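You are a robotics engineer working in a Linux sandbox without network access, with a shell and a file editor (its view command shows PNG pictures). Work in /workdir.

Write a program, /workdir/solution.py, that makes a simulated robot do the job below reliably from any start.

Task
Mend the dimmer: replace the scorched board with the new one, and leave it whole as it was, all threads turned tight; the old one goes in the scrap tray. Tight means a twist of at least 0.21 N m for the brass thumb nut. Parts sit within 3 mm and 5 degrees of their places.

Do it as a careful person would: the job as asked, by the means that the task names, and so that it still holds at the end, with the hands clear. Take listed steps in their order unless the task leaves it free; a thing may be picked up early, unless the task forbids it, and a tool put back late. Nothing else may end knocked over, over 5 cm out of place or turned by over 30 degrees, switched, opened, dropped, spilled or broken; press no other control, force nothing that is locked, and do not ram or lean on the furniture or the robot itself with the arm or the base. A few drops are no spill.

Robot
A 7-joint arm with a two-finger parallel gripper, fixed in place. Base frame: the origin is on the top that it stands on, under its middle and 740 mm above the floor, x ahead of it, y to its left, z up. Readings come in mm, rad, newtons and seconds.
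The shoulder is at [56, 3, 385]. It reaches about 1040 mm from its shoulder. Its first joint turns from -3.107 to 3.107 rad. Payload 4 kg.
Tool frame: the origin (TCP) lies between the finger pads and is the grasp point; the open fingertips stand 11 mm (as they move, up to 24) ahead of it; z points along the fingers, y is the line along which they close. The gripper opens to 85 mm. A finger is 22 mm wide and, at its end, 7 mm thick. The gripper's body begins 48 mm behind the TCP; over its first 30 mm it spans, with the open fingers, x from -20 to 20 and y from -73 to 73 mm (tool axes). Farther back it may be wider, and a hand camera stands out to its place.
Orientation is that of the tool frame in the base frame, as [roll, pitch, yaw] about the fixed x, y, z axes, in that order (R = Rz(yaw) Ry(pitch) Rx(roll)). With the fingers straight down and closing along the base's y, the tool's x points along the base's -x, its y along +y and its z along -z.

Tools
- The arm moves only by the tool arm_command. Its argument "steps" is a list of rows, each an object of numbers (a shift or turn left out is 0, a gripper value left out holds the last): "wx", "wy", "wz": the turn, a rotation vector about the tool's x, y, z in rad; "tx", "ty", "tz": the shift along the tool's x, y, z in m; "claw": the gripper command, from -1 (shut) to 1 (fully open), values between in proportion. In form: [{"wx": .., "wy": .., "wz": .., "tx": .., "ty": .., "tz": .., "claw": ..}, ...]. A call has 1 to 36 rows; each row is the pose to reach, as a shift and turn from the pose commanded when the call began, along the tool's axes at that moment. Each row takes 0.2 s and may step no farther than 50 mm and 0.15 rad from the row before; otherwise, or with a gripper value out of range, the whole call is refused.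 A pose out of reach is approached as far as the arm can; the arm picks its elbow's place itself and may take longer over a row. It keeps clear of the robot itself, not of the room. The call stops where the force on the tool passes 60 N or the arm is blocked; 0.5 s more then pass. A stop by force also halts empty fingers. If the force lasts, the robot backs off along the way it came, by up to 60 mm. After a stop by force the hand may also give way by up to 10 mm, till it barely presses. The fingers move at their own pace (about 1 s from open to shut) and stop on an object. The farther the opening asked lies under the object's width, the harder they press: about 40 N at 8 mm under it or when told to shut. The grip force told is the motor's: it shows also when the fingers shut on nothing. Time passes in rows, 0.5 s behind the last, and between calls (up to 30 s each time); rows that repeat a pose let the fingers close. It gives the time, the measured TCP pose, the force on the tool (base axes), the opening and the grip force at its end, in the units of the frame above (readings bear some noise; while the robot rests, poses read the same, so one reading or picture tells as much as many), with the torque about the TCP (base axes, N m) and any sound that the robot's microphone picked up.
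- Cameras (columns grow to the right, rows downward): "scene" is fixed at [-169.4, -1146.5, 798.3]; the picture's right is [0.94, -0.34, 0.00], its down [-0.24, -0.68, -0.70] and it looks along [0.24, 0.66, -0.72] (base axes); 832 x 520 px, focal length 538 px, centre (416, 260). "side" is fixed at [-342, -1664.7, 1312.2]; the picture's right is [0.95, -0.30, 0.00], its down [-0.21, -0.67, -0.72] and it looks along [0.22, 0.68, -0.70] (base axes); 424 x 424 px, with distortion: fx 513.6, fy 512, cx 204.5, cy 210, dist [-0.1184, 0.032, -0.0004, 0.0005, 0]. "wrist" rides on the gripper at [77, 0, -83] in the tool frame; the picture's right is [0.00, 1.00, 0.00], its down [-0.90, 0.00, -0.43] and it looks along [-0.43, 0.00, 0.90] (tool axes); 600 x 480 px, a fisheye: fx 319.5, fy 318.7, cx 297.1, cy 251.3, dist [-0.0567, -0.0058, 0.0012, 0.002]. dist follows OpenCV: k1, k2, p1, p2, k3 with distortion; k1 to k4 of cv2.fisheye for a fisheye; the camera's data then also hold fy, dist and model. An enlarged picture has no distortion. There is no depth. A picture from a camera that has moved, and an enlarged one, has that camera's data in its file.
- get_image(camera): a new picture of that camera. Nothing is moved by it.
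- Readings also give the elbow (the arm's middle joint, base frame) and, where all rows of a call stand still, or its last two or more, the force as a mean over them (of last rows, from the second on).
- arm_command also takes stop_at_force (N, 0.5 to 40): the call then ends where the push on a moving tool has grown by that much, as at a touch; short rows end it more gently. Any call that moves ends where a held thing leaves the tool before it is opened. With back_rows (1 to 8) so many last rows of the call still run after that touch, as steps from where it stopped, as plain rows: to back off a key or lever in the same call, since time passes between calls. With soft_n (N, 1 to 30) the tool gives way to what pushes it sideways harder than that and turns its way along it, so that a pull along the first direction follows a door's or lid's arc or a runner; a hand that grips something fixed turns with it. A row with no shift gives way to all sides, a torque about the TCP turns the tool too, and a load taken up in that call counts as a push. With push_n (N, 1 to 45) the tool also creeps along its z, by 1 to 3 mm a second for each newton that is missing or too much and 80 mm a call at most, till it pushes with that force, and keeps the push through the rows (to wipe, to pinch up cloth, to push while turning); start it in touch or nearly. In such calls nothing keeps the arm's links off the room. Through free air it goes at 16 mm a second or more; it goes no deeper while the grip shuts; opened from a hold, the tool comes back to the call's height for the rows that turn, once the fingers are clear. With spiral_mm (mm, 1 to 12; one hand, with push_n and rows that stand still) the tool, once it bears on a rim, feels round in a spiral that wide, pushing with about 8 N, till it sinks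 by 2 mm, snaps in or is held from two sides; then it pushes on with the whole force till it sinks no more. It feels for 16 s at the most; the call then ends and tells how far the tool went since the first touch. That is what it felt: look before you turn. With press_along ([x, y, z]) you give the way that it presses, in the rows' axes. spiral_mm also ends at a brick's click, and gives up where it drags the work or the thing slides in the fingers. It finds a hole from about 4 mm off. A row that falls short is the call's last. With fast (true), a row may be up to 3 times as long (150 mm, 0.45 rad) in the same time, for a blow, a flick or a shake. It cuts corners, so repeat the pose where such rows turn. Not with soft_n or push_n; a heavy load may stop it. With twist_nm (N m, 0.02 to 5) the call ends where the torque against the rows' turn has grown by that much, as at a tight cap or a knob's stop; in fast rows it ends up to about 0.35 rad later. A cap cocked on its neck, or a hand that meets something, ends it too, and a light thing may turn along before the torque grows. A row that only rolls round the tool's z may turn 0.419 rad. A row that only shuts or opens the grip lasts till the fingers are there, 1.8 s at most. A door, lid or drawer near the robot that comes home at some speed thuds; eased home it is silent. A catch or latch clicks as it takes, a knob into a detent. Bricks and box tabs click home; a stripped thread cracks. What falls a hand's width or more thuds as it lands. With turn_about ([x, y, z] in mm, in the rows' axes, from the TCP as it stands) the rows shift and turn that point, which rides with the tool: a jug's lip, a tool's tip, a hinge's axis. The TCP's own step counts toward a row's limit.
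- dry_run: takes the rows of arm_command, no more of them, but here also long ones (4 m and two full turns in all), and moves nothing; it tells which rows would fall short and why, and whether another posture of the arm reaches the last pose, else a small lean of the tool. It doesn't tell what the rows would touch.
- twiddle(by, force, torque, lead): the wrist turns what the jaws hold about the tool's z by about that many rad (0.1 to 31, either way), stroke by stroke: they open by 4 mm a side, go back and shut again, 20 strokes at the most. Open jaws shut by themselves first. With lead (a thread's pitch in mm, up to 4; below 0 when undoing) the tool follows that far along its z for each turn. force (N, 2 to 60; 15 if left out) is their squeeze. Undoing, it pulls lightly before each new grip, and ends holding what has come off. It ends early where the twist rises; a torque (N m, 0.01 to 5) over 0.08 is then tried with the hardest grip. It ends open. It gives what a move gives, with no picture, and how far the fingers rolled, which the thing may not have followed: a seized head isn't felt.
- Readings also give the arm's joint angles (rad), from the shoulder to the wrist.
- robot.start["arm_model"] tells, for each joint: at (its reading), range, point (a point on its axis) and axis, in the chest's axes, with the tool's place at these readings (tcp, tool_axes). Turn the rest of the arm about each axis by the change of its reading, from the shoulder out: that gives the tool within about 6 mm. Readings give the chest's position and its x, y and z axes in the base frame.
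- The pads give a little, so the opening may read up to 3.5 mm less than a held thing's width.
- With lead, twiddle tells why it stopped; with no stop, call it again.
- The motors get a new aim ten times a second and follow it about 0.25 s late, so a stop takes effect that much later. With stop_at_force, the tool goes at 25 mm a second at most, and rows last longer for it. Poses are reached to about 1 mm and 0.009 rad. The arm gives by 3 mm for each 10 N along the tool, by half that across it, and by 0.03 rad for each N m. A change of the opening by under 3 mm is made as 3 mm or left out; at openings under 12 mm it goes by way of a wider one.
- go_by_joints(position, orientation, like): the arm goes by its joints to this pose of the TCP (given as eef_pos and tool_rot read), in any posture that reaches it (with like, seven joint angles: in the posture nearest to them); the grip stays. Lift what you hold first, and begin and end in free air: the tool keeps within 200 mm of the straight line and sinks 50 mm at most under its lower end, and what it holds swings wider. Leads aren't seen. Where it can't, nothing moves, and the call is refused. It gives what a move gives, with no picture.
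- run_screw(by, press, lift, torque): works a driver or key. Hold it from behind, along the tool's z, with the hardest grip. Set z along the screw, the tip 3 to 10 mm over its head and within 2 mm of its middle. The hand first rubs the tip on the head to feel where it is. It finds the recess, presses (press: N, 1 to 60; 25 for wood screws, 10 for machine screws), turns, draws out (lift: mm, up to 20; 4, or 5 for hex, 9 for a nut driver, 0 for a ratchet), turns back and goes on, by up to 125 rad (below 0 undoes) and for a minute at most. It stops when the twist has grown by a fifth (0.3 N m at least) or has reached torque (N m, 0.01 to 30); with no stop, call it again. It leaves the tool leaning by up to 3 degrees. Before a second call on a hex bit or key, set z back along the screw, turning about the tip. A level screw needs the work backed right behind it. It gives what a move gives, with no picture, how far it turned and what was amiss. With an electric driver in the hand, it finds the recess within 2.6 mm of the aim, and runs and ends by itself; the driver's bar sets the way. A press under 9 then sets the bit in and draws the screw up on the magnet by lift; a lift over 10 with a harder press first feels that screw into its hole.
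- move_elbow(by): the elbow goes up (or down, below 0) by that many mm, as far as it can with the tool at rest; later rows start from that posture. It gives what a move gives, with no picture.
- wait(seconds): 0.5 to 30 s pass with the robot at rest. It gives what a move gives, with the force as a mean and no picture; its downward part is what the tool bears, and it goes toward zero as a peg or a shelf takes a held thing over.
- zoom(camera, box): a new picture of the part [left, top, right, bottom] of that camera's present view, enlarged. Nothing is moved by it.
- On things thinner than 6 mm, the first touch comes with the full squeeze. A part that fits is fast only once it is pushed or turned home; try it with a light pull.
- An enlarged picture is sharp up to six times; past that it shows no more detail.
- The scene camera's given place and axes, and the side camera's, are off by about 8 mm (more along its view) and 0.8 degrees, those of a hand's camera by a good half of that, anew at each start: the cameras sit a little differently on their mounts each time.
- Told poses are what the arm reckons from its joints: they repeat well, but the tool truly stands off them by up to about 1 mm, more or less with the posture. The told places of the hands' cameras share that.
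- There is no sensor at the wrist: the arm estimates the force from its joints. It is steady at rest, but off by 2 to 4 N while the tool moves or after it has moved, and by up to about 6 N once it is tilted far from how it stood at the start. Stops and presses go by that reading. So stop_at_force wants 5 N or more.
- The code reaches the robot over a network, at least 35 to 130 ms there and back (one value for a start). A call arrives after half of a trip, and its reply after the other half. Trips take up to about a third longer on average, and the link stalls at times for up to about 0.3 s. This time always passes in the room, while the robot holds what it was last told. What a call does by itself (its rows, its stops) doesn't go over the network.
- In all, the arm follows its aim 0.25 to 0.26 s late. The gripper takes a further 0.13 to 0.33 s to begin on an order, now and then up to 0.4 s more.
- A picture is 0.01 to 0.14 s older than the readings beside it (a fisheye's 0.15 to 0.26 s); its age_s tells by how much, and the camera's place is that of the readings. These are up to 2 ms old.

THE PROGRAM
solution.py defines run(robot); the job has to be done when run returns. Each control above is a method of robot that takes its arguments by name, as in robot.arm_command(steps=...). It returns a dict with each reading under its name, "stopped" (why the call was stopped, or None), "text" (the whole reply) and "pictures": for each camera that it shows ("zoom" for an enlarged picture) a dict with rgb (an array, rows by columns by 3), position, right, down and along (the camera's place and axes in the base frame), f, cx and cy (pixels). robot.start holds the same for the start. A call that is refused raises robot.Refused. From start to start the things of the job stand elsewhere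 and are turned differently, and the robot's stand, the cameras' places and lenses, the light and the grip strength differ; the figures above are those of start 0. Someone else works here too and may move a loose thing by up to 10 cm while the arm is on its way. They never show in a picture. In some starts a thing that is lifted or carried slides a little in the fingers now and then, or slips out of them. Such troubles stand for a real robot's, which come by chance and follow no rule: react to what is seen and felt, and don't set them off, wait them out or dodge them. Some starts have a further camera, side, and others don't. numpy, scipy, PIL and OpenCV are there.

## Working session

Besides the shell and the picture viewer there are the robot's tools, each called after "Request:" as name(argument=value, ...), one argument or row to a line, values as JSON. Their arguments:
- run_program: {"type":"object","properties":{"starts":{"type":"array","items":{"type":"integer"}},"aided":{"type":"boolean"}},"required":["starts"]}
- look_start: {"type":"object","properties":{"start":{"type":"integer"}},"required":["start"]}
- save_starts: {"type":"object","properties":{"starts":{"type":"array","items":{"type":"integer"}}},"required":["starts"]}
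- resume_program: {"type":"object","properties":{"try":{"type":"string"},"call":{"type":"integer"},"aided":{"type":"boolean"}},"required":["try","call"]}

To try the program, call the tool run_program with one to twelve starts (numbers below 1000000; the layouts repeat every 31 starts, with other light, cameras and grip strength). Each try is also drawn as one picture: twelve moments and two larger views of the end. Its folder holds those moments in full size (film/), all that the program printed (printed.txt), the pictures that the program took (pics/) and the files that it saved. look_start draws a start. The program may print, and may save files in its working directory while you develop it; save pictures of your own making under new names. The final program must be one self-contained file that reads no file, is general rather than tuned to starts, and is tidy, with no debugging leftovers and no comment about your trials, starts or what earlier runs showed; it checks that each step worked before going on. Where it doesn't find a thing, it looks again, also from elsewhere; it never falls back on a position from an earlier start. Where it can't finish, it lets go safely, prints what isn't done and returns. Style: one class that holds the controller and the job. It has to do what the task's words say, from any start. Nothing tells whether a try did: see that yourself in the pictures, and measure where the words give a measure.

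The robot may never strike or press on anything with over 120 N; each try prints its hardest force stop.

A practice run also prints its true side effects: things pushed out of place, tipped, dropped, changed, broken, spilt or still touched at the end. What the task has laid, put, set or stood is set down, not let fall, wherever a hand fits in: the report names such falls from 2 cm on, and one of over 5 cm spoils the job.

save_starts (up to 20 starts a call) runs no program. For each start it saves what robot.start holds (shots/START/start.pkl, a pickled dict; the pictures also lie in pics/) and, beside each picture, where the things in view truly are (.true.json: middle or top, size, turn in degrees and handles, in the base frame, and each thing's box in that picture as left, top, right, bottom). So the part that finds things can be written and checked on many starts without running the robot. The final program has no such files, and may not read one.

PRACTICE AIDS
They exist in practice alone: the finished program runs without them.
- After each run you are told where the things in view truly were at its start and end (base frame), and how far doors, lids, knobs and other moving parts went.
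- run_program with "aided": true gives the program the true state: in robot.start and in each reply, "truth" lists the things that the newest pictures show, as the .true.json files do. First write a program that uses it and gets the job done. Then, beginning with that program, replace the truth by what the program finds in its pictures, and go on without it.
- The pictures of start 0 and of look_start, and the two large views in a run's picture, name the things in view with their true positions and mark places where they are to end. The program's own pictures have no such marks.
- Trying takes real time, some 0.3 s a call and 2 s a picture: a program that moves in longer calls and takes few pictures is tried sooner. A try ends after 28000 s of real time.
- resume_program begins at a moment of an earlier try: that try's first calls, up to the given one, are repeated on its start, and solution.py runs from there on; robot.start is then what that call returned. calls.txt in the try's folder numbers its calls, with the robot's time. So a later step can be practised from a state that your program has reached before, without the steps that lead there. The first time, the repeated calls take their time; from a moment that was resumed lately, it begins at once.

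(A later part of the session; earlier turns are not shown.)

```bash
cd /workdir && sed -n 560,1110p main.py
```

```text
                if norm(toward) > 0.2 * norm(eye - pose[:3, 3]):
                    edges += [[(x, y, z, 0, 0, 1)] for z in heights]
    edges = np.vstack(edges)
    points = carry(pose, edges[:, :3])
    seen = sample(view.usable, project(view, points)) > 0
    return edges[seen & ~hidden(eye, points, [(pose, body) for body in bodies] + list(others))]


def edge_candidates(view, edges, pose, reach):
    """For each model edge point, the strongest steps in the picture across it, within reach."""
    points = carry(pose, edges[:, :3])
    pixels = project(view, points)
    along = project(view, carry(pose, edges[:, :3] + 0.2 * edges[:, 3:])) - pixels
    along /= norm(along, axis=1, keepdims=True) + 1e-9
    across = along[:, ::-1] * (1, -1)
    scale = norm(points - view.pose[:3, 3], axis=1, keepdims=True) / view.focal[0]
    width = int(np.clip(reach / np.median(scale), 3, 90)) + 2
    steps = np.arange(-width, width + 1)
    strip = (pixels[:, None, None] + across[:, None, None] * steps[:, None, None]
             + along[:, None, None] * np.arange(-2, 3)[:, None])
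    profile = sample(view.image, strip, cv2.INTER_LINEAR).mean(2)
    slope = norm(profile[:, 2:] - profile[:, :-2], axis=2) / 2
    before, here, after = slope[:, :-2], slope[:, 1:-1], slope[:, 2:]
    peak = (here > before) & (here >= after) & (here > 2)
    peak &= sample(view.usable, strip[:, 2:-2, 2]) > 0
    offsets = steps[2:-2] + 0.5 * (before - after) / np.minimum(before - 2 * here + after, -1e-6)
    strength = np.where(peak, here / (here + 6), 0)
    best = np.argsort(-strength, axis=1)[:, :5]
    return (pixels, across * scale, np.take_along_axis(offsets, best, 1) * scale,
            np.take_along_axis(strength, best, 1))


def edge_evidence(view, bodies, others, pose, pivot, reach):
    """The part's edges in one view: its visible edge points, their candidates in the picture, and
    how far each point moves across its edge for each shift and turn of the pivot frame."""
    edges = visible_edges(view, bodies, pose, others)
    if len(edges) < 12:
        return None
    pixels, normals, offsets, strength = edge_candidates(view, edges, pose, reach)
    slopes = np.empty((len(edges), 6))
    for axis, small in enumerate(np.diag([0.1] * 3 + [0.001] * 3)):
        shifted = project(view, carry(nudged(pivot, small) @ inv(pivot) @ pose, edges[:, :3]))
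        slopes[:, axis] = ((shifted - pixels) * normals).sum(1) / small[axis]
    return edges, pixels, normals, offsets, strength, slopes


def rough_step(offsets, strength, slopes, doubt, reach):
    """The step, out of a grid over the three loosest freedoms, that most edges agree with."""
    lever = np.abs(slopes).max(0) + 1e-9
    limits = np.minimum(reach / lever, 2.5 * doubt)
    loose = np.argsort(-limits * lever)[:3]
    steps = np.zeros((13 ** 3, 6))
    steps[:, loose] = lattice(*np.outer(limits[loose], np.linspace(-1, 1, 13))).reshape(-1, 3)
    misses = (offsets - (steps @ slopes.T)[..., None]) / (reach / 6)
    return steps[(strength * np.exp(-0.5 * misses ** 2)).max(2).sum(1).argmax()]


def fit(views, bodies, pose, doubt, reach=6, others=(), pivot=None):
    """Moves a part's pose till its edges lie on the pictures'.

    doubt is how far the pose may be off in each shift and turn of the pivot frame (by default a
    level one along the part). The result holds the pose, the edge points with the pixels and
    normals at which they were seen, and as its quality the share found of those edges that fix
    the part lengthwise or of those that fix it crosswise, whichever is less.
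    """
    pivot = flat(*pose[:3, 3], heading(pose)) if pivot is None else pivot
    within, doubt, change = inv(pivot) @ pose, np.array(doubt, float), np.zeros(6)
    for stage, span in enumerate((reach, 2, 1)):
        moved = nudged(pivot, change)
        evidence = [edge_evidence(view, bodies, others, moved @ within, moved, 1.3 * span)
                    for view in views]
        evidence = [np.concatenate(items) for items in zip(*filter(None, evidence))]
        if not evidence:
            return SimpleNamespace(pose=pose, quality=0)
        edges, pixels, normals, offsets, strength, slopes = evidence
        pixel_size = np.median(norm(normals, axis=1))
        step, widths = np.zeros(6), (0.5, 0.4, 0.3, 0.3)
        if stage == 0:
            step = rough_step(offsets, strength, slopes, doubt, reach)
            widths = (reach / 6, reach / 6, reach / 9, 0.5)
        for width in widths:
            misses = offsets - (slopes @ step)[:, None]
            support = strength * np.exp(-0.5 * (misses / max(width, 0.6 * pixel_size)) ** 2)
            chosen = np.arange(len(edges)), support.argmax(1)
            weighted = slopes.T * support[chosen] / 0.4 ** 2
            step = step + np.linalg.solve(weighted @ slopes + np.diag(doubt ** -2),
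                                          weighted @ misses[chosen] - (change + step) / doubt ** 2)
        change += step
    found = (strength[chosen] > 0) & (np.abs(misses[chosen]) < max(0.5, 1.2 * pixel_size))
    pixels = pixels + normals * (offsets[chosen] / (normals ** 2).sum(1))[:, None]
    telling = slopes[:, :2] ** 2
    quality = ((found @ telling + 1) / (telling.sum(0) + 2)).min()
    return SimpleNamespace(pose=nudged(pivot, change) @ within, quality=quality, edges=edges,
                           found=found, pixels=pixels, normals=normals)


class DimmerRepair:
    """Drives the arm through the repair. A step that goes wrong raises RuntimeError."""

    def __init__(self, robot):
        start = robot.start
        self.robot = robot
        self.shoulder = np.r_[start["arm_model"]["point"][0][:2], 0] + start["chest position"]
        self.offsets = [np.zeros(3)]
        self.note(start)
        self.lens = make_view(start["pictures"]["wrist"])
        self.offsets = [self.lens.told[:3, 3] - carry(self.tool, CAMERA)]
        self.note(start)
        self.camera, self.mount = inv(self.tool) @ self.lens.told, np.zeros(6)
        self.aim, self.opening = self.tool, 85
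        self.at, self.mounted = {}, set(SEATS) - {"new board"}
        self.fallen, self.spots, self.claims = set(), {}, {}
        self.held = self.hold = self.grasp = self.bias = None
        self.ground = np.zeros((2 * MAP_SPAN // CELL,) * 2, np.float32)
        self.mat = self.bench = self.ground > 0

    # ------------------------------------------------------------------------------- the arm

    def note(self, reply):
        """Keeps a reply's readings, with the tool's place as the wrist camera's data reckon it."""
        place = reply["eef_pos"] + np.mean(self.offsets, axis=0)
        self.tool = frame(place, Rotation.from_euler("xyz", reply["tool_rot"]).as_rotvec())
        self.gap, self.joints, self.resting = reply["finger_gap"], reply["joint angles"], False
        return reply

    @staticmethod
    def rows(changes, opening):
        keys = ("tx", "ty", "tz", "wx", "wy", "wz", "claw")
        return [dict(zip(keys, np.r_[change[:3] / 1000, change[3:], opening / 42.5 - 1].tolist()))
                for change in changes]

    def send(self, changes, **options):
        """One call of the arm, to changes from the present aim; returns why it stopped, or None."""
        reply = self.note(self.robot.arm_command(steps=self.rows(changes, self.opening), **options))
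        self.aim = nudged(self.aim, changes[-1])
        miss = change_between(self.aim, self.tool)
        if reply["stopped"] or "push_n" in options or norm(miss[:3]) > 3 or norm(miss[3:]) > 0.03:
            self.aim = self.tool
        short = "near the robot's body" if "robot's body" in reply["text"] else "out of reach"
        return reply["stopped"] or (short if norm(miss[:3]) > 8 else None)

    def follow(self, poses, **options):
        """Goes through the poses, one row for each; returns why the arm stopped, or None."""
        for first in range(0, len(poses), 20):
            changes = [change_between(self.aim, pose) for pose in poses[first:first + 20]]
            if norm(changes[0][:3]) > 49 or norm(changes[0][3:]) > 0.149:
                changes.insert(0, changes[0] / 2)
            stopped = self.send(changes, **options)
            if stopped:
                return stopped
        return None

    def line(self, start, goal, step=45):
        """The poses, one for each row, of a straight move, which is gentler with a part in hand."""
        change = change_between(start, goal)
        step = min(step, 22) if self.held else step
        count = int(max(norm(change[:3]) / step, norm(change[3:]) / 0.135)) + 1
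        return [nudged(start, change * (index + 1) / count) for index in range(count)]

    def move(self, goal):
        return self.follow(self.line(self.aim, goal))

    def creep(self, goal, force, step=2.5):
        """Goes straight and slowly, and stops where the push has grown by that force."""
        return self.follow(self.line(self.aim, goal, step), stop_at_force=force)

    def settle(self, goal):
        """Brings the tool exactly to a pose nearby, in free air."""
        for _ in range(4):
            if self.move(goal):
                raise RuntimeError("the hand was stopped on its approach")
            miss = change_between(self.aim, self.tool)
            if norm(miss[:2]) + 90 * abs(miss[5]) < 0.6 and norm(miss[3:5]) < 0.008:
                return
            self.aim = nudged(self.aim, miss / 2)

    def jaws(self, opening):
        if opening != self.opening:
            self.opening = opening
            self.send([np.zeros(6)])

    def grips(self, width):
        """Whether the shut fingers have stopped on something that wide."""
        return abs(self.gap - width) <= 5

    def polar(self, pose):
        """A tool pose as bearing, radius, height, two tilts and roll, seen from the shoulder."""
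        x, y = pose[:2, 3] - self.shoulder[:2]
        bearing = np.arctan2(y, x)
        angles = euler(flat(yaw=-bearing) @ pose @ downward(0), "XYZ")
        return np.r_[bearing, np.hypot(x, y), pose[2, 3], angles]

    def from_polar(self, bearing, radius, height, *angles):
        turn = Rotation.from_euler("XYZ", angles).as_rotvec()
        return flat(*self.shoulder[:2], 0, bearing) @ frame((radius, 0, height), turn) @ downward(0)

    def crossing(self, goal):
        """A level way from above the aim to above the goal: straight, but wide of the stand, and
        rolling the way that keeps the last joint within its range."""
        start, end = self.polar(self.aim), self.polar(goal)
        start[5] = self.joints[6] + wrap(start[5] - self.joints[6])
        start[2] = end[2] = max(start[2], end[2])
        sweep = (end[0] - start[0]) / np.pi
        count = 50
        for _ in range(2):
            shares = np.linspace(0, 1, count + 1)
            way = start + shares[:, None] * (end - start)
            chord = np.sinc(sweep) / (shares * np.sinc(shares * sweep) / end[1]
                                      + (1 - shares) * np.sinc((1 - shares) * sweep) / start[1])
            way[:, 1] = np.maximum(chord, min(start[1], end[1], 330))
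            poses = [self.from_polar(*place) for place in way]
            steps = [change_between(*pair) for pair in zip(poses, poses[1:])]
            pace = max(max(norm(step[:3]) / 42, norm(step[3:]) / 0.13) for step in steps)
            count = int(pace * count) + 1
        return poses

    def route(self, goal):
        """The way to a goal: up, across just high enough to clear everything, and down."""
        poses, points = self.crossing(goal), self.load_points()
        heights = np.maximum(widened(self.heights(), 14), 45)
        for _ in range(3):
            lack = np.clip(12 - min(self.headroom(pose, points, heights) for pose in poses), 0, 120)
            poses = [self.reachable(raised(pose, lack)) for pose in poses]
        poses = [self.aim, *poses, goal]
        return [pose for pair in zip(poses, poses[1:]) for pose in self.line(*pair)]

    def wrist_is_flipped(self):
        return abs(self.joints[4]) > 1.9

    def rearrange(self):
        """Brings the arm into its plain posture, with the elbow away from the stand's mast."""
        bearing, *_, roll = self.polar(self.aim)
        away = 0.6 if bearing > 0.9 else 0
        like = [bearing - away, self.joints[1], -away, self.joints[3], 0, abs(self.joints[5]), roll]
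        position, orientation = self.aim[:3, 3].tolist(), euler(self.aim, "xyz").tolist()
        self.note(self.robot.go_by_joints(position=position, orientation=orientation, like=like))
        self.aim = self.tool

    def travel(self, goal):
        """Goes to a pose anywhere over the bench, keeping the arm in its plain posture."""
        for attempt in range(4):
            if self.wrist_is_flipped():
                self.follow(self.route(self.from_polar(self.polar(self.aim)[0], 470, 450, 0, 0, 0)))
                self.rearrange()
            elif abs(np.sin(self.joints[1]) * np.sin(self.joints[2])) > 0.45:
                self.note(self.robot.move_elbow(by=120))
            stopped = self.follow(self.route(goal))
            self.check_grip()
            if not stopped and (attempt or not self.wrist_is_flipped()):
                return
            if stopped and "body" in stopped:
                self.rearrange()
            elif stopped and not self.wrist_is_flipped():
                break
        raise RuntimeError(f"the arm was stopped on its way ({stopped})")

    # ------------------------------------------------------------------------ room and reach

    def bodies(self, names):
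        return [(self.at[name], body) for name in names for body in SHAPES[name]]

    def standing(self, *apart_from):
        """The names of the parts that stand on the bench or on the chassis."""
        return [name for name in self.at if name != self.held and name not in apart_from]

    def heights(self, *apart_from, shrink=0):
        """A map of how high things stand on the bench. It errs on the large side for the things
        that were only mapped; shrink takes some of that off."""
        bodies = self.bodies(self.standing(*apart_from)) + [(flat(), body) for body in STAND]
        return stamp(-widened(-self.ground, shrink), bodies, 2)

    def load_points(self):
        """Points on the hand and on what it holds, in the tool frame."""
        points = hand_skin(round(self.gap))
        return np.r_[points, carry(self.hold, skin(SHAPES[self.held]))] if self.held else points

    @staticmethod
    def headroom(pose, points, heights):
        placed = carry(pose, points)
        return (placed[:, 2] - heights[cells(placed)]).min()

    def reachable(self, pose):
        """The tool pose, shifted toward or away from the shoulder if the wrist cannot get there."""
        wrist = carry(pose, WRIST) - self.shoulder
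        out = norm(wrist[:2])
        limits = np.sqrt(np.maximum(WRIST_RANGE ** 2 - max(wrist[2], 0) ** 2, 0))
        return flat(*wrist[:2] * (np.clip(out, *limits) / out - 1)) @ pose

    def strain(self, pose):
        """By how much a tool pose asks too much of the wrist's joints. Where the tool slants far,
        they are reckoned for the plain posture, with the elbow up."""
        excess = abs(self.polar(pose)[5]) - 2.45
        if slant(pose) < 0.75:
            return excess
        wrist = carry(pose, WRIST) - self.shoulder
        bend = (norm(wrist) ** 2 + FOREARM ** 2 - UPPER_ARM ** 2) / (2 * FOREARM * norm(wrist))
        pitch = np.arccos(wrist[2] / norm(wrist)) + np.arccos(np.clip(bend, -1, 1))
        forearm = flat(yaw=np.arctan2(wrist[1], wrist[0])) @ frame(turn=(0, pitch, 0))
        angles = euler(inv(forearm) @ pose @ flat(yaw=np.pi), "ZYZ")
        return max(excess, *np.abs(angles - (0, 1.2, 0)) - (1.8, 0.7, 2.6))

    def workable(self, pose, points, heights, rise=LIFT, slack=0):
        """Whether the tool can stand at that pose, clear of everything, and go straight up."""
        beyond = max(distance(one, self.reachable(one)) for one in (pose, raised(pose, rise)))
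        return (beyond < 0.01 + slack and self.strain(pose) < slack / 20
                and self.headroom(pose, points, heights) > 1 - slack)

    # --------------------------------------------------------------------------------- looking

    def picture(self, points=None):
        """A wrist picture with the arm at rest, enlarged round the points where that helps."""
        if not self.resting:
            self.note(self.robot.wait(seconds=0.5))
            self.resting = True
        limits = np.array(self.lens.usable.shape[::-1])
        low, high = np.zeros(2), limits
        if points is not None:
            self.lens.pose = nudged(self.tool @ self.camera, self.mount)
            pixels = project(self.lens, points)
            middle = np.clip((pixels.min(0) + pixels.max(0)) / 2, 50, limits - 50)
            half = np.maximum(np.ptp(pixels, axis=0) / 2 + 18, 50)
            low, high = np.maximum(middle - half, 0), np.minimum(middle + half, limits)
        shot = None
        if (high - low).max() < 380:
            box = np.r_[low, high].astype(int).tolist()
            shot = self.robot.zoom(camera="wrist", box=box)["pictures"]["zoom"]
        if shot is None or shot["f"] < self.lens.focal[0]:
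            shot = self.robot.get_image(camera="wrist")["pictures"]["wrist"]
        view = make_view(shot, self.mount)
        view.tool = view.told @ inv(self.camera)
        view.tool[:3, 3] = view.told[:3, 3] - view.tool[:3, :3] @ CAMERA
        if len(self.offsets) < 12:
            self.offsets.append(view.tool[:3, 3] - self.tool[:3, 3] + np.mean(self.offsets, axis=0))
        blank_out(view, view.tool, hand(self.gap)[:7])
        return view

    def surroundings(self):
        """A whole wrist picture in which what the hand holds does not count."""
        view = self.picture()
        if self.held:
            blank_out(view, view.tool @ self.hold, SHAPES[self.held])
        return view

    def viewpoint(self, name, ranges, yaws, sidesteps=(0,)):
        """A free tool pose from which the camera looks at the part, over the bench if it can be."""
        target = carry(self.at[name], (0, 0, size(name)[2] * (0.3 if name == "chassis" else 1)))
        heights, points = widened(self.heights(), 10), self.load_points()
        leans = (0, 0.2, -0.2, 0.45, -0.4)
        for limits in (heights + 999 * ~self.bench, heights):
            for length, lean, yaw, side in product(ranges, leans, yaws, sidesteps):
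                tool = downward(yaw, lean)
                tool[:3, 3] = target - carry(tool @ self.camera, (side, -0.05 * length, length))
                if self.workable(raised(tool, -10), points, limits, 40):
                    return tool
        raise RuntimeError(f"there is no room to look at the {name}")

    def facing(self, name, turn=0):
        """Tool yaws to look at a part with: along it first, and the easiest on the wrist first."""
        bearing = self.polar(self.at[name])[0]
        along = 0 if name in NUTS else wrap(2 * (heading(self.at[name]) - bearing)) / 2
        return bearing + along + turn + np.array([0, np.pi, -np.pi / 2, np.pi / 2])

    # ------------------------------------------------------------------------------ the survey

    @staticmethod
    def seen_as_mat(views, points):
        return np.any([sample(cv2.erode(colour_mask(view, "mat"), BLOCK), project(view, points))
                       for view in views], axis=0)

    def map_mat(self, views):
        """Maps where the mat shows and, from its outline, the bench top."""
        mat = self.seen_as_mat(views, COARSE).astype(np.uint8)
        mat = cv2.morphologyEx(mat, cv2.MORPH_OPEN, BLOCK)
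        mat = np.pad(mat[1:-1, 1:-1], 1)
        _, labels, stats, _ = cv2.connectedComponentsWithStats(mat)
        areas = np.r_[0, stats[1:, cv2.CC_STAT_AREA]]
        large = (areas > 0.1 * areas.max())[labels]
        if not large.any():
            raise RuntimeError("the bench is not in sight")
        hull = cv2.convexHull(cv2.findNonZero(large * mat))
        bench = cv2.fillConvexPoly(np.zeros_like(mat), hull, 1)
        self.mat, self.bench = np.kron(mat & bench, BLOCK) > 0, np.kron(bench, BLOCK) > 0

    def map_heights(self, views):
        """Maps what else stands on the bench. Space counts as filled where no view shows the mat
        through it and filled space lies just below."""
        self.map_mat(views)
        known = self.bodies(self.standing()) + [(flat(), body) for body in STAND]
        known = stamp(np.zeros_like(self.ground), known, 22) > 0
        filled = (inland((inland(self.bench) > 12) & ~self.mat & ~known) > 7)[1::3, 1::3]
        allowed, tops = (self.bench & ~known)[1::3, 1::3], np.zeros(filled.shape, np.float32)
        for level in range(0, 290, 10):
            filled = (cv2.dilate(filled.astype(np.uint8), BLOCK) > 0) & allowed
            filled[filled] = ~self.seen_as_mat(views, COARSE[filled] + (0, 0, level))
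            tops[filled] = level + 10
        self.ground = widened(np.kron(cv2.medianBlur(tops, 3), BLOCK), 4)
        self.mat = (self.mat | known) & self.bench

    def overview(self, scene=None):
        """Takes pictures from high up, spread over the part of the bench that is within reach.
        Given a view of the whole scene to start from, it maps the bench as it goes."""
        middle = self.polar(self.bench_middle())[0]
        eyes = [self.from_polar(middle + side / radius, radius, 460, 0, -lean, 0)
                for radius, lean in ((340, 0), (570, 0.45), (790, 0.45))
                for side in (-285, -95, 95, 285)]
        heights, points = widened(self.heights(), 30), self.load_points()
        stations = [eye @ flat(*-CAMERA) for eye in eyes]
        stations = [tool for tool in stations if self.workable(tool, points, heights, 0)]
        views = []
        while True:
            depth = inland(self.bench)
            choices = [index for index, tool in enumerate(stations)
                       if depth[cells(carry(tool, CAMERA))] > 90]
            if not choices and not views:
                raise RuntimeError("there is nowhere to look at the bench from")
            if not choices:
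                return views
            self.travel(stations.pop(min(choices, key=lambda i: distance(stations[i], self.tool))))
            views.append(self.surroundings())
            if scene:
                self.map_mat([scene] + views)

    def bench_middle(self):
        return flat(*(np.argwhere(self.bench).mean(0) * CELL - MAP_SPAN))

    def assembly(self, name):
        """The parts that are looked for together with that one."""
        together = name == "chassis" or name in self.mounted
        return ["chassis", *sorted(self.mounted)] if together else [name]

    def twins(self, name):
        """The poses of the parts that look like that one."""
        return [self.at[other] for pair in (NUTS, BOARDS) for other in pair
                if name in pair and other in self.standing(name)]

    def spot(self, name, views, span):
        """Looks for a part, by its colours, within span of where it was last known."""
        names = self.assembly(name)
        last = self.at[names[0]]
        yaws = np.arange(0, 360, 4) if names[0] in BOARDS else np.arange(-90, 90, 3)
        yaws = heading(last) + np.radians([0] if names[0] in NUTS else yaws)
        bodies = [(inv(last) @ pose, body) for pose, body in self.bodies(names)]
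        pose, score = search(views, bodies, last, span, yaws, self.twins(names[0]))
        if score > 0.25 and mismatch(names[0], pose, last) > 9:
            self.update(names[0], pose)
        return score > 0.25

    def survey(self):
        """Finds the dimmer, the new board and the tray, and maps the bench round them."""
        self.at = {}
        scene = make_view(self.robot.get_image(camera="scene")["pictures"]["scene"])
        self.map_mat([scene])
        views = self.overview(scene)
        middle = self.bench_middle()
        self.at = {"bench": flat(), "tray": middle, "new board": middle}
        self.place_dimmer(middle)
        if not all(self.spot(name, views, 650) for name in ("chassis", "tray", "new board")):
            raise RuntimeError("the dimmer, the new board and the tray were not all found")
        self.map_heights(views)
        close_views = self.calibrate()
        self.locate("tray")
        self.locate("new board")
        for view in views:
            view.pose = nudged(view.told, self.mount)
        self.map_heights(views)
        self.find_card_end(views + close_views)

    def place_dimmer(self, chassis):
        self.at.update({name: chassis @ SEATS[name] for name in self.mounted}, chassis=chassis)

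    def calibrate(self):
        """Works out how the wrist camera truly sits, from several looks at the closed dimmer. The
        looks that can be fitted at once bring the others within reach."""
        self.locate("cover")
        bearing, views = self.polar(self.at["cover"])[0], []
        for turn, length, side in ((0, 340, 0), (-1, 230, 60), (-2.1, 210, 0), (-0.6, 260, -90),
                                   (0.5, 175, 0), (1.2, 250, 80), (2.1, 210, 0)):
            yaws = bearing + turn * np.array([1, 0.7, 0.4])
            self.travel(self.viewpoint("cover", (length, length + 50, 400), yaws, (side, 0)))
            views.append(self.picture(carry(self.at["cover"], corners("cover"))))
        for reach, needed in ((12, 1), (12, 2), (8, 3), (2, 5)):
            misfit = self.adjust_mount(views, reach, needed)
        if misfit > 0.4:
            raise RuntimeError("the looks at the dimmer do not agree")
        return views

    def adjust_mount(self, views, reach, needed):
        """Finds the mount and the cover's pose that suit the views best; returns the misfit."""
        model = SHAPES["cover"][:2] + [solid(x, 0, 76.4, 87, 28.9) for x in (-STUD_X, STUD_X)]
        cover, doubt = self.at["cover"], reach * np.array([0.6, 0.6, 0.5, 0.002, 0.002, 0.0025])
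        fits = [(view, fit([view], model, cover, doubt, reach)) for view in views]
        least = max(0.55, 0.75 * max(seen.quality for _, seen in fits))
        fits = [(view, seen) for view, seen in fits if seen.quality > least]
        if len(fits) < needed:
            raise RuntimeError("the dimmer did not show clearly enough to calibrate on")
        scales = np.array([1, 1, 1, 0.003, 0.003, 0.003, 1, 1, 0.003])

        def misses(values):
            pose, parts = cover @ flat(*values[6:8], 0, values[8]), [0.05 * (values / scales)[:6]]
            for view in views:
                view.pose = nudged(view.told, values[:6])
            for view, seen in fits:
                error = project(view, carry(pose, seen.edges[:, :3])) - seen.pixels
                parts.append((error * seen.normals).sum(1)[seen.found])
            return np.concatenate(parts)

        best = least_squares(misses, np.r_[self.mount, 0, 0, 0], x_scale=scales, loss="soft_l1",
                             f_scale=0.3).x
        self.mount = best[:6]
        self.update("cover", cover @ flat(*best[6:8], 0, best[8]))
        return np.median(np.abs(misses(best)))

    def find_card_end(self, views):
        """Turns the chassis's frame so that the end with the yellow CARD END label is its -x."""
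        label = lattice(np.arange(-70, -34, 2), np.r_[-57:-44:2, 45:58:2], [24]).reshape(-1, 3)
        ways = [self.at["chassis"] @ flat(yaw=yaw) for yaw in (0, np.pi)]
        yellow = np.zeros(2)
        for (index, way), view in product(enumerate(ways), views):
            points = carry(way, label)
            shown = ~hidden(view.pose[:3, 3], points, self.bodies(self.mounted))
            hits = sample(colour_mask(view, "yellow"), project(view, points))
            yellow[index] += (hits * shown).sum()
        if yellow.max() < 20 + 3 * yellow.min():
            raise RuntimeError("the label at the card end was not seen")
        self.place_dimmer(ways[yellow.argmax()])

    def update(self, name, pose):
        """Notes a part's new pose; if a part of the dimmer has gone far, so has the rest."""
        shift = pose @ inv(self.at[name])
        shift[2, 3] = 0
        if name in ("chassis", "cover") or mismatch(name, shift @ self.at[name], self.at[name]) > 4:
            for part in self.assembly(name):
                self.at[part] = shift @ self.at[part]
        self.at[name] = pose

    def sight(self, name, pose, doubt=LEVEL, reach=4, least=0.45):
        """Fits a part, expected at that pose, to a new picture from where the arm stands."""
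        view = self.picture(carry(pose, corners(name)))
        others = self.bodies(self.standing(name))
        if self.held:
            others += [(view.tool @ self.hold, body) for body in SHAPES[self.held]]
        result = fit([view], SHAPES[name], pose, doubt, reach, others)
        if result.quality < least:
            raise RuntimeError(f"the {name} does not show where it should")
        return result.pose

    def measure(self, name, **options):
        """Notes where a part shows from where the arm stands; a nut may be part way up its stud."""
        screwed_on = name in NUTS and name in self.mounted
        pose = self.sight(name, self.at[name], ON_THREAD if screwed_on else LEVEL, **options)
        if screwed_on:
```

```bash
cd /workdir && sed -n 1110,1643p main.py
```

```text
        if screwed_on:
            seat = SEATS[name][2, 3]
            pose[2, 3] = np.clip(pose[2, 3], seat, seat + THREAD_LENGTH + 2)
        self.update(name, pose)

    def locate(self, name):
        """Goes and finds out exactly where a part is now, looking past what the hand holds."""
        if name in self.fallen:
            return self.locate_fallen(name)
        near = 190 if name in NUTS or self.held in NUTS else 270
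        sidesteps = {None: (0,), "cover": (170, -170)}.get(self.held, (110, -110))
        for extra, turn in ((0, 0), (0, 0), (60, 1.2), (0, 0), (60, -1.2), (0, 0)):
            if turn < 0 and not self.spot(name, self.overview(), 650):
                continue
            ranges = near + extra + np.array([0, 60, 130])
            self.travel(self.viewpoint(name, ranges, self.facing(name, turn), sidesteps))
            with suppress(RuntimeError):
                return self.measure(name, reach=9, least=0.7)
            expected, view = self.at[name], self.surroundings()
            if self.spot(name, [view], 140) and distance(self.at[name], expected) < 40:
                with suppress(RuntimeError):
                    return self.measure(name, reach=9)
        if name in SEATS and name not in self.mounted:
            self.fallen.add(name)
        raise RuntimeError(f"the {name} was not found")

    def confirm(self, name):
        """Sees whether a part has been moved. Past a held part, small shifts cannot be told."""
        known = dict(self.at)
        self.locate(name)
        if mismatch(name, self.at[name], known[name]) < 10:
            self.at = known

    # ---------------------------------------------------------------------------- fallen parts

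    def look_round(self, name, turn, enlarged):
        """Pictures of a part from three sides."""
        ranges, views = 250 + size(name)[0] / 2 + np.array([0, 70, 140]), []
        for side in (-1.9, 0, 1.9):
            yaws = self.polar(self.at[name])[0] + turn + side * np.array([1, 0.6, 0.3])
            self.travel(self.viewpoint(name, ranges, yaws))
            views.append(self.picture(carry(self.at[name], corners(name)) if enlarged else None))
        return views

    def tint(self, view, body, points):
        """1 where a point shows the solid's colour before the mat, -1 where it shows the mat."""
        eye = view.pose[:3, 3]
        behind = eye + (points - eye) * eye[2] / np.maximum(eye[2] - points[..., 2:], 1)
        image = colour_mask(view, body.colours[0]).astype(np.float32) - colour_mask(view, "mat")
        return np.minimum(sample(image, project(view, points)), self.mat[cells(behind)])

    def coverage(self, name, views, places, turns):
        """For each guess at a part's place and turn, its tint summed over its silhouettes."""
        scores, heights = np.zeros(len(places)), self.heights(name, shrink=24)
        for body in (body for body in SHAPES[name] if body.colours):
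            points, normals = facets(body)
            points = (points - core(name)) @ turns.inv().as_matrix() + places[:, None]
            sunk = points[..., 2] < heights[cells(points)] - 3
            for view in views:
                toward = turns.inv().apply(view.pose[:3, 3] - places)
                areas = np.maximum(toward @ normals.T, 0) / norm(toward, axis=1, keepdims=True)
                scores += (areas * np.where(sunk, -2, self.tint(view, body, points))).sum(1)
        return scores

    @staticmethod
    def attitudes(name, rough, heights):
        """Every way round that a part may lie where its main solid roughly is, both flat on what
        is below and loose, each with its doubt and a bonus. Only a nut is righted from its back."""
        centre = rough @ flat(*core(name))
        x, y, _ = place = centre[:3, 3]
        yaws = np.radians(np.arange(0, 181, 26 if name in NUTS else 180))
        for roll, yaw in product((0, 90, 180, 270), yaws):
            resting = flat(x, y, heights[cells(place)], heading(centre) + yaw) @ lying(name, roll)
            resting[:2, 3] += (place - carry(resting, core(name)))[:2]
            loose = centre @ flat(yaw=yaw) @ rolled(roll) @ flat(*-core(name))
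            for pose, doubt, bonus in ((resting, LEVEL, 0.15), (loose, FREE, 0)):
                if name in NUTS or tilt(pose) < 2.3:
                    yield pose, doubt, bonus

    def fit_fallen(self, name, views, rough):
        """The pose of a fallen part, or None if none fits clear of the other things. A part whose
        ends look alike is taken to point as it last did."""
        heights, others = self.heights(name, shrink=24), self.bodies(self.standing(name))
        poses, merits, least = [], [], 0.68 if name in NUTS else 0.55
        for pose, doubt, bonus in self.attitudes(name, rough, heights):
            pose = fit(views, SHAPES[name], pose, doubt, 9, others).pose
            result = fit(views, SHAPES[name], pose, doubt, 4, others)
            inner = carry(result.pose, (0, 0, 0.75 * size(name)[2]))
            if result.quality > least and inner[2] > heights[cells(inner)]:
                poses.append(result.pose)
                merits.append(result.quality + bonus)
        if not poses:
            return None
        centres = poses @ flat(*core(name))
        turns = Rotation.from_matrix(centres[:, :3, :3])
        scores = self.coverage(name, views, centres[:, :3, 3], turns)
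        pose = poses[np.argmax(scores / max(scores.max(), 1) + merits)]
        if name not in BOARDS and pose[:3, 0] @ self.at[name][:3, 0] < 0:
            pose = pose @ flat(yaw=np.pi)
        return spun_level(pose) if name in NUTS else pose

    def spot_fallen(self, name, views, span):
        """Looks for a fallen part within span of where it was last known, passing over whatever
        only has its colour. Returns its pose or None."""
        body, axis = SHAPES[name][0], np.arange(-span, span, 6)
        places = lattice(*self.at[name][:2, 3:] + axis, np.arange(3, 130, 8)).reshape(-1, 3)
        places = places[places[:, 2] > self.heights(name, shrink=24)[cells(places)]]
        shunned = [(pose, other) for pose, other in self.bodies(self.standing(name, "chassis"))
                   if other.colours[:1] == body.colours[:1]]
        for _ in range(4):
            for view, (pose, lookalike) in product(views, shunned):
                blank_out(view, pose, [lookalike])
            votes = sum(self.tint(view, body, places) for view in views)
            likely = places[votes >= min(0.7 * votes.max(), votes.max())]
            rough = swarm(partial(self.coverage, name, views), likely, body) @ flat(*-core(name))
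            pose, shunned = self.fit_fallen(name, views, rough), [(rough, body)]
            if pose is not None:
                return pose
        return None

    def locate_fallen(self, name):
        """Finds a part that has fallen, in whatever attitude it lies and on whatever."""
        for turn, span in ((0.3, 150), (0, 650), (-0.3, 150)):
            views = self.overview() if span > 150 else self.look_round(name, turn, False)
            pose = self.spot_fallen(name, views, span)
            if pose is not None:
                self.at[name] = pose
                pose = self.fit_fallen(name, self.look_round(name, -turn, name in NUTS), pose)
            if pose is not None:
                self.at[name] = pose
                if tilt(pose) < 0.01 and abs(pose[2, 3]) < 1:
                    self.fallen.discard(name)
                return
        raise RuntimeError(f"the fallen {name} was not found")
    # -------------------------------------------------------------------------------- planning

    def free_spots(self, name):
        """Level poses on clear mat for a part to wait at, the roomiest and handiest first. A nut
        can roll, so it is kept well away from the bench's edge and from tall things."""
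        length, width, height = size(name)
        claimed = np.zeros_like(self.ground)
        for points in (points for other, points in self.claims.items() if other != name):
            claimed[cells(points[points[:, 2] < height + 8])] = 1
        depth = inland(self.bench)
        bare = self.mat & (depth > 20) & (self.heights(name) < 1)
        room, unclaimed = inland(bare), inland(bare & (widened(claimed, 6) < 1))
        places = COARSE[::3, ::3].reshape(-1, 3)
        radii = norm(places[:, :2] - self.shoulder[:2], axis=1)
        places = places[(room[cells(places)] > width / 2) & (depth[cells(places)] > 90)
                        & (radii > 260) & (radii < 700)]
        footprint = filling(solid(0, 0, 0, 0, length, width), 12, [0])
        yaws = np.radians(np.arange(0, 360, 90 if name in set(NUTS) - self.fallen else 10))
        under = cells(np.array([places[:, None] + carry(flat(yaw=yaw), footprint) for yaw in yaws]))
        margins, spare = room[under].min(2), unclaimed[under].min(2)
        leeway = np.minimum(depth - 60, inland(self.ground < 100))[cells(places)]
        leeway = np.minimum(leeway, 150) if name in NUTS else 0
        costs = norm(places - self.at["chassis"][:3, 3], axis=1) - 10 * np.minimum(spare, 45)
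        if name in self.fallen:
            bearings = np.arctan2(*(places - self.shoulder).T[1::-1])
            askew = np.sin(yaws[:, None] - bearings) ** 2
            costs = costs / 10 - np.minimum(margins, 140) - leeway + 300 * askew
        elif name in self.spots:
            turns = np.abs(wrap(yaws - heading(self.spots[name])))[:, None]
            costs = norm(places - self.spots[name][:3, 3], axis=1) + 50 * turns
        else:
            costs = costs - 3 * leeway
        rows, columns = np.nonzero(margins > 7)
        best = np.argsort((costs + 900 * (spare <= 7))[rows, columns])[:1500]
        return [flat(*places[columns[index]], yaws[rows[index]]) for index in best]

    def places(self, name, site):
        """The poses in which a part may be set down on the bench, the tray or the chassis."""
        if site == "bench":
            return self.free_spots(name)
        if site == "tray":
            return [self.at[site] @ flat(x, 0, 4, yaw) for x in (0, -14, 14) for yaw in (0, np.pi)]
        seat = self.at[site] @ SEATS[name]
        if name not in NUTS:
            return [seat]
        poses = [seat @ flat(z=THREAD_LENGTH, yaw=yaw) for yaw in TWELFTHS]
        return sorted(poses, key=lambda pose: abs(self.polar(pose @ self.grasp.pose)[5]))

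    def open_grasps(self, name, makeshift, heights):
        """The grasps that the hand can take a part with where it is, the plainest first."""
        def awkwardness(grasp):
            tool = self.at[name] @ grasp.pose
            return grasp.cost + 0.1 * abs(self.polar(tool)[5]) + 9 * max(slant(tool) - 0.74, 0)

        if self.held:
            present = SimpleNamespace(**{**vars(self.grasp), "pose": inv(self.hold)})
            return [present] if makeshift or not present.makeshift else []
        return (grasp for grasp in sorted(grasps(name, makeshift), key=awkwardness)
                if self.workable(self.at[name] @ grasp.pose, hand_skin(grasp.opening), heights))

    def plan(self, name, site):
        """A grasp that serves both where the part is and on the site, with the site and the place
        on it. If no one grasp does, the part has to stop on the bench first; a fallen part is put
        there as nearly upright as the hand can turn it."""
        if name in self.fallen:
            options = product([True], RELEASES[name], (0, 24), ["bench"])
        else:
            options = [*product([False], [0], (0, 24), dict.fromkeys((site, "bench"))),
                       *product([True], [0], (0, 24), ["bench"])]
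        slack = 4 if self.held else 0
        for makeshift, angle, shrink, stop in options:
            heights, spots = self.heights(name, shrink=shrink), self.places(name, stop)
            for grasp in self.open_grasps(name, makeshift, heights):
                points = hand_skin(grasp.opening)
                for roll in {angle, -angle}:
                    attitude = lying(name, roll) @ flat(yaw=grasp.spin * makeshift)
                    tool = attitude @ grasp.pose
                    if carry(tool, points)[:, 2].min() < 1 - slack:
                        continue
                    for spot in spots:
                        if self.workable(spot @ tool, points, heights, slack=slack):
                            return grasp, stop, spot @ attitude
        raise RuntimeError(f"there is no way to move the {name}")

    def reserve(self):
        """Goes through the job in thought and claims the room that each move will need, so that
        no part is put down in the way of a later one."""
        closed, bare = self.at, self.ground
        order = (*NUTS, "cover", "bar", *BOARDS)
        for name in (*BOARDS, "cover", "bar", *NUTS):
            removed = order[:order.index(name)]
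            self.at = {part: pose for part, pose in closed.items() if part not in removed}
            site = {"old board": "tray", "new board": "chassis"}.get(name, "bench")
            with suppress(RuntimeError):
                grasp, site, goal = self.plan(name, site)
                points = np.r_[carry(grasp.pose, hand_skin(grasp.opening)), skin(SHAPES[name])]
                self.claims[name] = np.r_[carry(closed[name], points), carry(goal, points)]
                if site == "bench":
                    self.spots[name] = goal
                    waiting = [(goal, body) for body in SHAPES[name]]
                    self.ground = stamp(self.ground.copy(), waiting, 6)
        self.at, self.ground = closed, bare

    # -------------------------------------------------------------------------------- handling

    def check_grip(self):
        """Raises, and counts the part as fallen, if the fingers' gap shows that it has gone."""
        if self.held and not self.grips(self.grasp.width):
            name, last = self.held, self.tool @ self.hold
            self.at[name], self.held = flat(*last[:2, 3], 0, heading(last)), None
            self.fallen.add(name)
            raise RuntimeError(f"the {name} is not between the fingers")

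    def seen_hold(self):
        """How the part appears to sit in the fingers now, or None if it does not show clearly."""
        self.check_grip()
        view = self.picture(carry(self.tool @ self.hold, corners(self.held)))
        near, far = (fit([view], SHAPES[self.held], view.tool @ self.hold, IN_HAND, reach,
                         self.bodies(self.standing()), view.tool @ flat(z=16)) for reach in (3, 10))
        best = far if far.quality > near.quality + 0.06 else near
        return inv(view.tool) @ best.pose if best.quality > 0.45 else None

    def check_hold(self):
        """Notes how the part sits in the fingers, as it may slide; tells whether that showed."""
        seen = self.seen_hold()
        if seen is not None:
            self.hold = seen @ self.bias
        return seen is not None

    def straddle(self, name, grasp):
        """Lowers the open fingers round a part, after a last look at it from close by."""
        self.jaws(grasp.opening)
        self.travel(backed(self.at[name] @ grasp.pose, HOVER))
        self.measure(name)
        tool = self.at[name] @ grasp.pose
        self.settle(backed(tool, 28))
        if self.creep(tool, 10, 5) and distance(self.tool, tool) > 2:
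            raise RuntimeError(f"something is in the way of the fingers at the {name}")
        self.settle(tool)

    def take(self, name, grasp):
        """Notes that the shut fingers hold the part, and by how much the camera misjudges that."""
        if not self.grips(grasp.width):
            raise RuntimeError(f"the fingers missed the {name}")
        miss = change_between(self.at[name] @ grasp.pose, self.tool) * (1, 0, 1, 0, 1, 0)
        self.held, self.grasp, self.hold = name, grasp, inv(nudged(grasp.pose, miss))
        self.mounted.discard(name)
        self.bias = np.eye(4)
        seen = self.seen_hold()
        if seen is not None and mismatch(name, seen, self.hold) < 3:
            self.bias = inv(seen) @ self.hold

    def slide_out(self):
        """Draws the held part out from under the stand's plate, should it reach under it."""
        part = carry(self.aim @ self.hold, skin(SHAPES[self.held]))
        if not covers(STAND[0], part, 8).any():
            return
        self.move(raised(self.aim, 5))
        points, heights = self.load_points(), self.heights()
        shifts = sorted(lattice(*[np.arange(-72, 73, 4)] * 2, [0]).reshape(-1, 3), key=norm)
        goals = [flat(*shift) @ self.aim for shift in shifts
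                 if not covers(STAND[0], part + shift, 8).any()]
        if not goals:
            raise RuntimeError(f"the {self.held} is too far under the stand")
        free = (goal for goal in goals if self.workable(goal, points, heights))
        self.creep(next(free, goals[0]), 10, 5)

    def pick(self, name, grasp):
        """Grips a part and lifts it, gently till it is off whatever guides it."""
        on_bench = carry(self.at[name], corners(name))[:, 2].min() < 2.5
        self.straddle(name, grasp)
        self.jaws(0)
        self.take(name, grasp)
        if on_bench:
            return self.slide_out()
        if self.creep(raised(self.aim, ENTRY[name] + 3), 25, 5):
            self.check_grip()
            raise RuntimeError(f"the {name} is stuck")
        self.check_hold()
        self.move(raised(self.aim, max(STUD_TOP + 15 - (self.tool @ self.hold)[2, 3], 0)))

    def lower(self, goal, entry):
        """Lowers the held part to the goal, feeling for its guides where it catches on them; entry
        is the height at which it meets them. If it does not get there, it is lifted free again."""
        def above():
            return raised(goal, entry + 4) @ inv(self.hold)

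        def gap():
            return (self.tool @ self.hold)[2, 3] - goal[2, 3]

        if self.creep(above(), 9, 5):
            return False
        self.settle(above())
        for _ in range(3):
            self.creep(raised(self.aim, -gap() - 6), 5, 1.25)
            self.check_grip()
            if entry and gap() > 0.9 and self.held not in BOARDS:
                self.check_hold()
            if entry and gap() > 0.9:
                down = (-self.aim[2, :3]).tolist()
                self.send([np.zeros(6)] * 3, push_n=6, spiral_mm=3, press_along=down)
            cocked = norm(change_between(above(), self.tool)[3:]) > 0.06
            if not entry or gap() < 0.9 or cocked:
                break
        if -4 < gap() < (1.6 if entry else 5):
            return True
        self.check_hold()
        if self.creep(above(), 20):
            name = self.held
            self.let_go(self.tool @ self.hold)
            raise RuntimeError(f"the {name} has jammed")
        return False

    def let_go(self, pose):
        self.jaws(self.grasp.opening)
        self.at[self.held], self.held = pose, None
        self.move(backed(self.aim, HOVER))

    def set_down(self, site):
        """Puts the held part down on the site, or else on the bench, and checks that it sits there.
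        Returns which of the two it was, or None if the part is not yet upright."""
        name = self.held
        if site != "bench" and not self.grasp.makeshift:
            self.confirm("cover" if name in NUTS else "bar" if name == "cover" else site)
        _, site, goal = self.plan(name, site)
        guided = site == "chassis"
        self.travel(raised(goal, STUD_TOP + 30 - goal[2, 3] if guided else HOVER) @ inv(self.hold))
        if not self.check_hold() and site != "bench":
            return self.set_down("bench")
        if guided and name in NUTS:
            goal = raised(self.sight("stud", raised(goal, -THREAD_LENGTH)), THREAD_LENGTH)
        if not self.lower(goal, ENTRY[name] * guided):
            if site != "bench":
                return self.set_down("bench")
            self.mat[cells(carry(goal, skin(SHAPES[name])))] = False
            raise RuntimeError(f"something is in the way of the {name}")
        self.let_go(goal)
        if tilt(goal) > 0.01:
            return None
        self.fallen.discard(name)
        seen = self.sight(name, goal, ON_THREAD if name in NUTS else LEVEL, 4 if guided else 9)
        if guided and mismatch(name, seen, goal) > 3.5:
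            self.at[name] = seen
            raise RuntimeError(f"the {name} does not sit in its place")
        if guided:
            self.mounted.add(name)
        return site

    def transfer(self, name, site):
        """Brings a part to the site, by way of the bench where it has to be gripped anew."""
        for _ in range(5):
            if not self.held:
                if site == "chassis" and name not in NUTS and name not in self.fallen:
                    self.locate(site)
                self.locate(name)
                self.pick(name, self.plan(name, site)[0])
            if self.set_down(site) == site:
                return
        raise RuntimeError(f"the {name} could not be brought to the {site}")

    # -------------------------------------------------------------------------------- the nuts

    def take_stance(self, name, way):
        """Straddles a nut at the start of the longest stroke that the hand can make round it,
        leaning as little as its reach allows. Returns the grasp and the stroke's angle."""
        heights, points = self.heights(), hand_skin(size(name)[0] + SPREAD)
        yaws = self.polar(self.at[name])[0] + way * np.linspace(-2.3, 2.3, 24)
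        poses = [flat(*self.at[name][:3, 3], yaw) for yaw in yaws]
        for grasp in (grasp for grasp in grasps(name) if grasp.yaw == 0):
            free = [self.workable(pose @ grasp.pose, points, heights, HOVER + 10) for pose in poses]
            runs = groupby(range(len(free)), free.__getitem__)
            arc = max((list(indices) for usable, indices in runs if usable), key=len, default=[])
            if len(arc) > 10:
                self.at[name] = poses[arc[0]]
                self.straddle(name, grasp)
                return grasp, yaws[arc[-1]] - yaws[arc[0]]
        raise RuntimeError(f"there is no room to turn the {name}")

    def swing(self, name, angle, opening, rise=0, **options):
        """Sets the fingers, then swings the tool round the nut's axis, anticlockwise from above."""
        centre = carry(inv(self.aim), self.at[name][:3, 3])
        upright = self.aim[2, 2] < -0.999
        axis = np.array([0, 0, -1]) if upright else self.aim[2, :3]
        count = int(abs(angle) / (0.41 if upright else 0.14)) + 1
        changes = []
        for share in np.arange(count + 1) / count:
            turn = axis * angle * share
            orbit = 0 if upright else centre - Rotation.from_rotvec(turn).apply(centre)
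            changes.append(np.r_[orbit + axis * rise * share, turn])
        self.opening, self.at[name] = opening, raised(self.at[name], rise)
        stopped = self.send(changes, **options)
        if stopped and not options:
            raise RuntimeError(f"the hand was stopped at the {name} ({stopped})")
        if opening < size(name)[0] and not self.grips(size(name)[0]):
            raise RuntimeError(f"the fingers missed the {name}")
        return stopped

    def backed_off(self, name):
        """How far a nut is above its seat."""
        return self.at[name][2, 3] - SEATS[name][2, 3]

    def unscrew(self, name):
        """Turns a nut off its thread, stroke by stroke, and lifts it off the stud."""
        self.locate(name)
        grasp, stroke = self.take_stance(name, 1)
        advance = PITCH * stroke / (2 * np.pi)
        for _ in range(int((THREAD_LENGTH + 4) / advance)):
            self.swing(name, stroke, 0, np.clip(THREAD_LENGTH - self.backed_off(name), 0, advance))
            if self.backed_off(name) > THREAD_LENGTH - 0.01:
                gripped = self.aim
                caught = self.creep(raised(gripped, ENTRY[name] + 4), 7)
                if not self.grips(grasp.width):
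                    raise RuntimeError(f"the fingers slid off the {name}")
                if not caught:
                    self.at[name] = self.tool @ inv(grasp.pose)
                    return self.take(name, grasp)
                self.move(gripped)
            self.swing(name, -stroke, grasp.width + 9)
        raise RuntimeError(f"the {name} did not come off")

    def tighten(self, name):
        """Runs a nut down with a light grip, then turns it tight with the hardest one."""
        grasp, stroke = self.take_stance(name, -1)
        advance = PITCH * -stroke / (2 * np.pi)
        for _ in range(int((self.backed_off(name) + 1) / advance) + 1):
            self.swing(name, stroke, grasp.width - 3, -np.clip(self.backed_off(name), 0, advance))
            self.swing(name, -stroke, grasp.width + 9)
        self.move(raised(self.aim, HOVER))
        self.take_stance(name, -1)
        if self.backed_off(name) > 1.5:
            raise RuntimeError(f"the {name} has not run down to the cover")
        start = self.aim
        for _ in range(4):
            tight = self.swing(name, -1.9, 0, twist_nm=TWIST)
            self.jaws(grasp.width + 9)
            self.settle(start)
            if tight:
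                self.swing(name, -1, 0)
                self.jaws(grasp.opening)
                return self.move(raised(self.aim, HOVER))
        raise RuntimeError(f"the {name} turns without getting tight")

    # --------------------------------------------------------------------------------- the job

    def take_off(self, name):
        if name in NUTS and name in self.mounted:
            self.unscrew(name)
        if name in BOARDS:
            self.mounted.discard(name)
        self.transfer(name, "tray" if name in BOARDS else "bench")

    def put_on(self, name):
        if name in self.mounted:
            self.locate(name)
        else:
            self.transfer(name, "chassis")
        if name in NUTS:
            self.tighten(name)
        self.claims.pop(name, None)

    def empty_hand(self):
        if self.held:
            self.set_down("bench")

    def back_off(self):
        """Frees the hand from whatever it is at, without letting go of a part that it carries."""
        with suppress(RuntimeError, self.robot.Refused):
            self.check_grip()
        if not self.held:
            self.jaws(max(self.opening, 50))
        if self.aim[2, 3] < 300:
            self.creep(self.reachable(raised(self.aim, 40)), 25, 5)

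    def persist(self, step, *arguments):
        """Tries a step till it has worked, a few times at most; tells whether it has."""
        for _ in range(8):
            try:
                step(*arguments)
                return True
            except (RuntimeError, self.robot.Refused) as trouble:
                print(f"Trouble: {trouble}.")
                self.back_off()
        return False

    def run(self):
        steps = [("find the parts", self.survey), ("plan where parts can wait", self.reserve),
                 *[(f"take the {name} out", self.take_off, name)
                   for name in (*NUTS, "cover", "bar", "old board")],
                 *[(f"put the {name} in", self.put_on, name)
                   for name in ("new board", "bar", "cover", *NUTS)]]
        while steps and self.persist(*steps[0][1:]):
            steps.pop(0)
        self.persist(self.empty_hand)
        self.back_off()
        left = "; ".join(step[0] for step in steps)
        print(f"Not done: {left}." if left else "The dimmer is mended.")


def run(robot):
    DimmerRepair(robot).run()
```

```bash
cd /workdir && cat t_c.py; cat ed.py; cat build.sh; cat devsol.py; cat summ.py
```

```text
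import re,sys,time,glob,pickle,numpy as np,main as M
from dv import load
np.set_printoptions(suppress=True,precision=1,linewidth=200)
rng=np.random.default_rng(int(sys.argv[1])); EXTRA=float(sys.argv[2])
for run in sorted(glob.glob('runs/039*')+glob.glob('runs/04[0-3]*'))[int(sys.argv[1])::2]:
    run=run[5:]; L=open(f'runs/{run}/log.txt').read()
    ids=[int(x) for x in re.findall(r'fit p(\d+) \? ',L)[:7]]
    S=pickle.load(open(f'runs/{run}/state.pkl','rb')); d=pickle.load(open(f'runs/{run}/p%03d.pkl'%ids[0],'rb'))
    j=M.DimmerRepair.__new__(M.DimmerRepair); vars(j).update(S); j.at=dict(d['at']); j.mounted=d['mounted']; j.mount=np.zeros(6); j.held=None
    V=[load(run,i) for i in ids]; e=rng.normal(size=6)*EXTRA*np.array([4,4,4,.007,.007,.007])
    for v in V: v.told=M.nudged(v.told,e); v.pose=v.told
    # the first, uncalibrated look is biased like a view of its own
    if EXTRA:
        v0=load(run,ids[0]-1); c=j.at['cover']; sh=M.nudged(v0.told,e)@np.linalg.inv(v0.told); p=M.carry(sh,M.carry(c,(0,0,71)))-M.carry(c,(0,0,71)); j.at['cover']=M.flat(*p[:2])@c
    t=time.time(); n=[]; f0=M.fit
    def f1(*a,**k): r=f0(*a,**k); n.append(r.quality); return r
    M.fit=f1
    try:
        for reach,needed in ((12,1),(12,2),(8,3),(2,5)): mf=j.adjust_mount(V,reach,needed)
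        dm=M.change_between(M.nudged(np.eye(4),S['mount']),M.nudged(M.nudged(np.eye(4),e),j.mount))
        out='misfit %.2f diff %.2f %.2f'%(mf,np.linalg.norm(dm[:3]),1000*np.linalg.norm(dm[3:]))
    except RuntimeError as x: out='FAIL'
    M.fit=f0; n=np.array(n).reshape(-1,7)
    print(run,'|m| %.0f'%np.linalg.norm(S['mount'][:3]-e[:3]),out,[int((r>max(.55,.75*r.max())).sum()) for r in n],'minq %.2f'%n[-1].min(),'%.0fs'%(time.time()-t),flush=True)
def sub(f,a,b,n=1):
    f='/workdir/src/'+{'a':'a_head','b':'b_sight','c':'c_arm','d':'d_survey','e':'e_handle','f':'f_nuts','g':'g_job'}[f]+'.py' if len(f)==1 else f
    s=open(f).read(); assert s.count(a)==n,(f,a,s.count(a)); open(f,'w').write(s.replace(a,b))
cd /workdir && cat src/*.py > main.py
import sys; sys.path.insert(0,'/workdir')
import dbg, main as M
def run(robot):
    spy=dbg.install(robot); j=M.DimmerRepair(spy)
    try: j.run()
    finally: dbg.state(j)
import sys,glob,re
# one-paragraph summary per run
for f in sorted(sum((glob.glob('runs/%s/log.txt'%a) for a in sys.argv[1:]),[]),key=lambda f:(f[:8],int(f.split('start')[1].split('/')[0]))):
    L=open(f).read().split('\n'); P=open(f.replace('log.txt','printed.txt')).read().strip().split('\n')
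    ev=[]; last=''; sp=0
    for l in L:
        m=re.search(r'#(\d+)',l); last=m.group(1) if m else last
        if 'spiral_mm' in l: sp+=1
        if 'lowered' in l:
            m=re.search(r'lowered (.*) (\d+) (\w+) gap (\S+)',l)
            if m.group(2)!='0' or m.group(3)!='True': ev.append('%s%s:%s%s'%(m.group(1).split()[-1][:3],'*'*sp,m.group(4),'' if m.group(3)=='True' else ' FAIL@'+last))
            sp=0
        if l[7:].startswith('rearrange'): ev.append('rearr@'+last)
        if re.search(r'!! (put_on|take_off|survey|reserve)',l): ev.append('[%s @%s]'%(l.split('raised ')[1][:60],last))
        if 'REFUSED' in l: ev.append('[REFUSED %s]'%l[15:90])
    print(f.split('/')[1],'OK' if 'mended' in P[-1] else 'FAILED '+P[-1][:50],'|',' '.join(ev[:16]))
```

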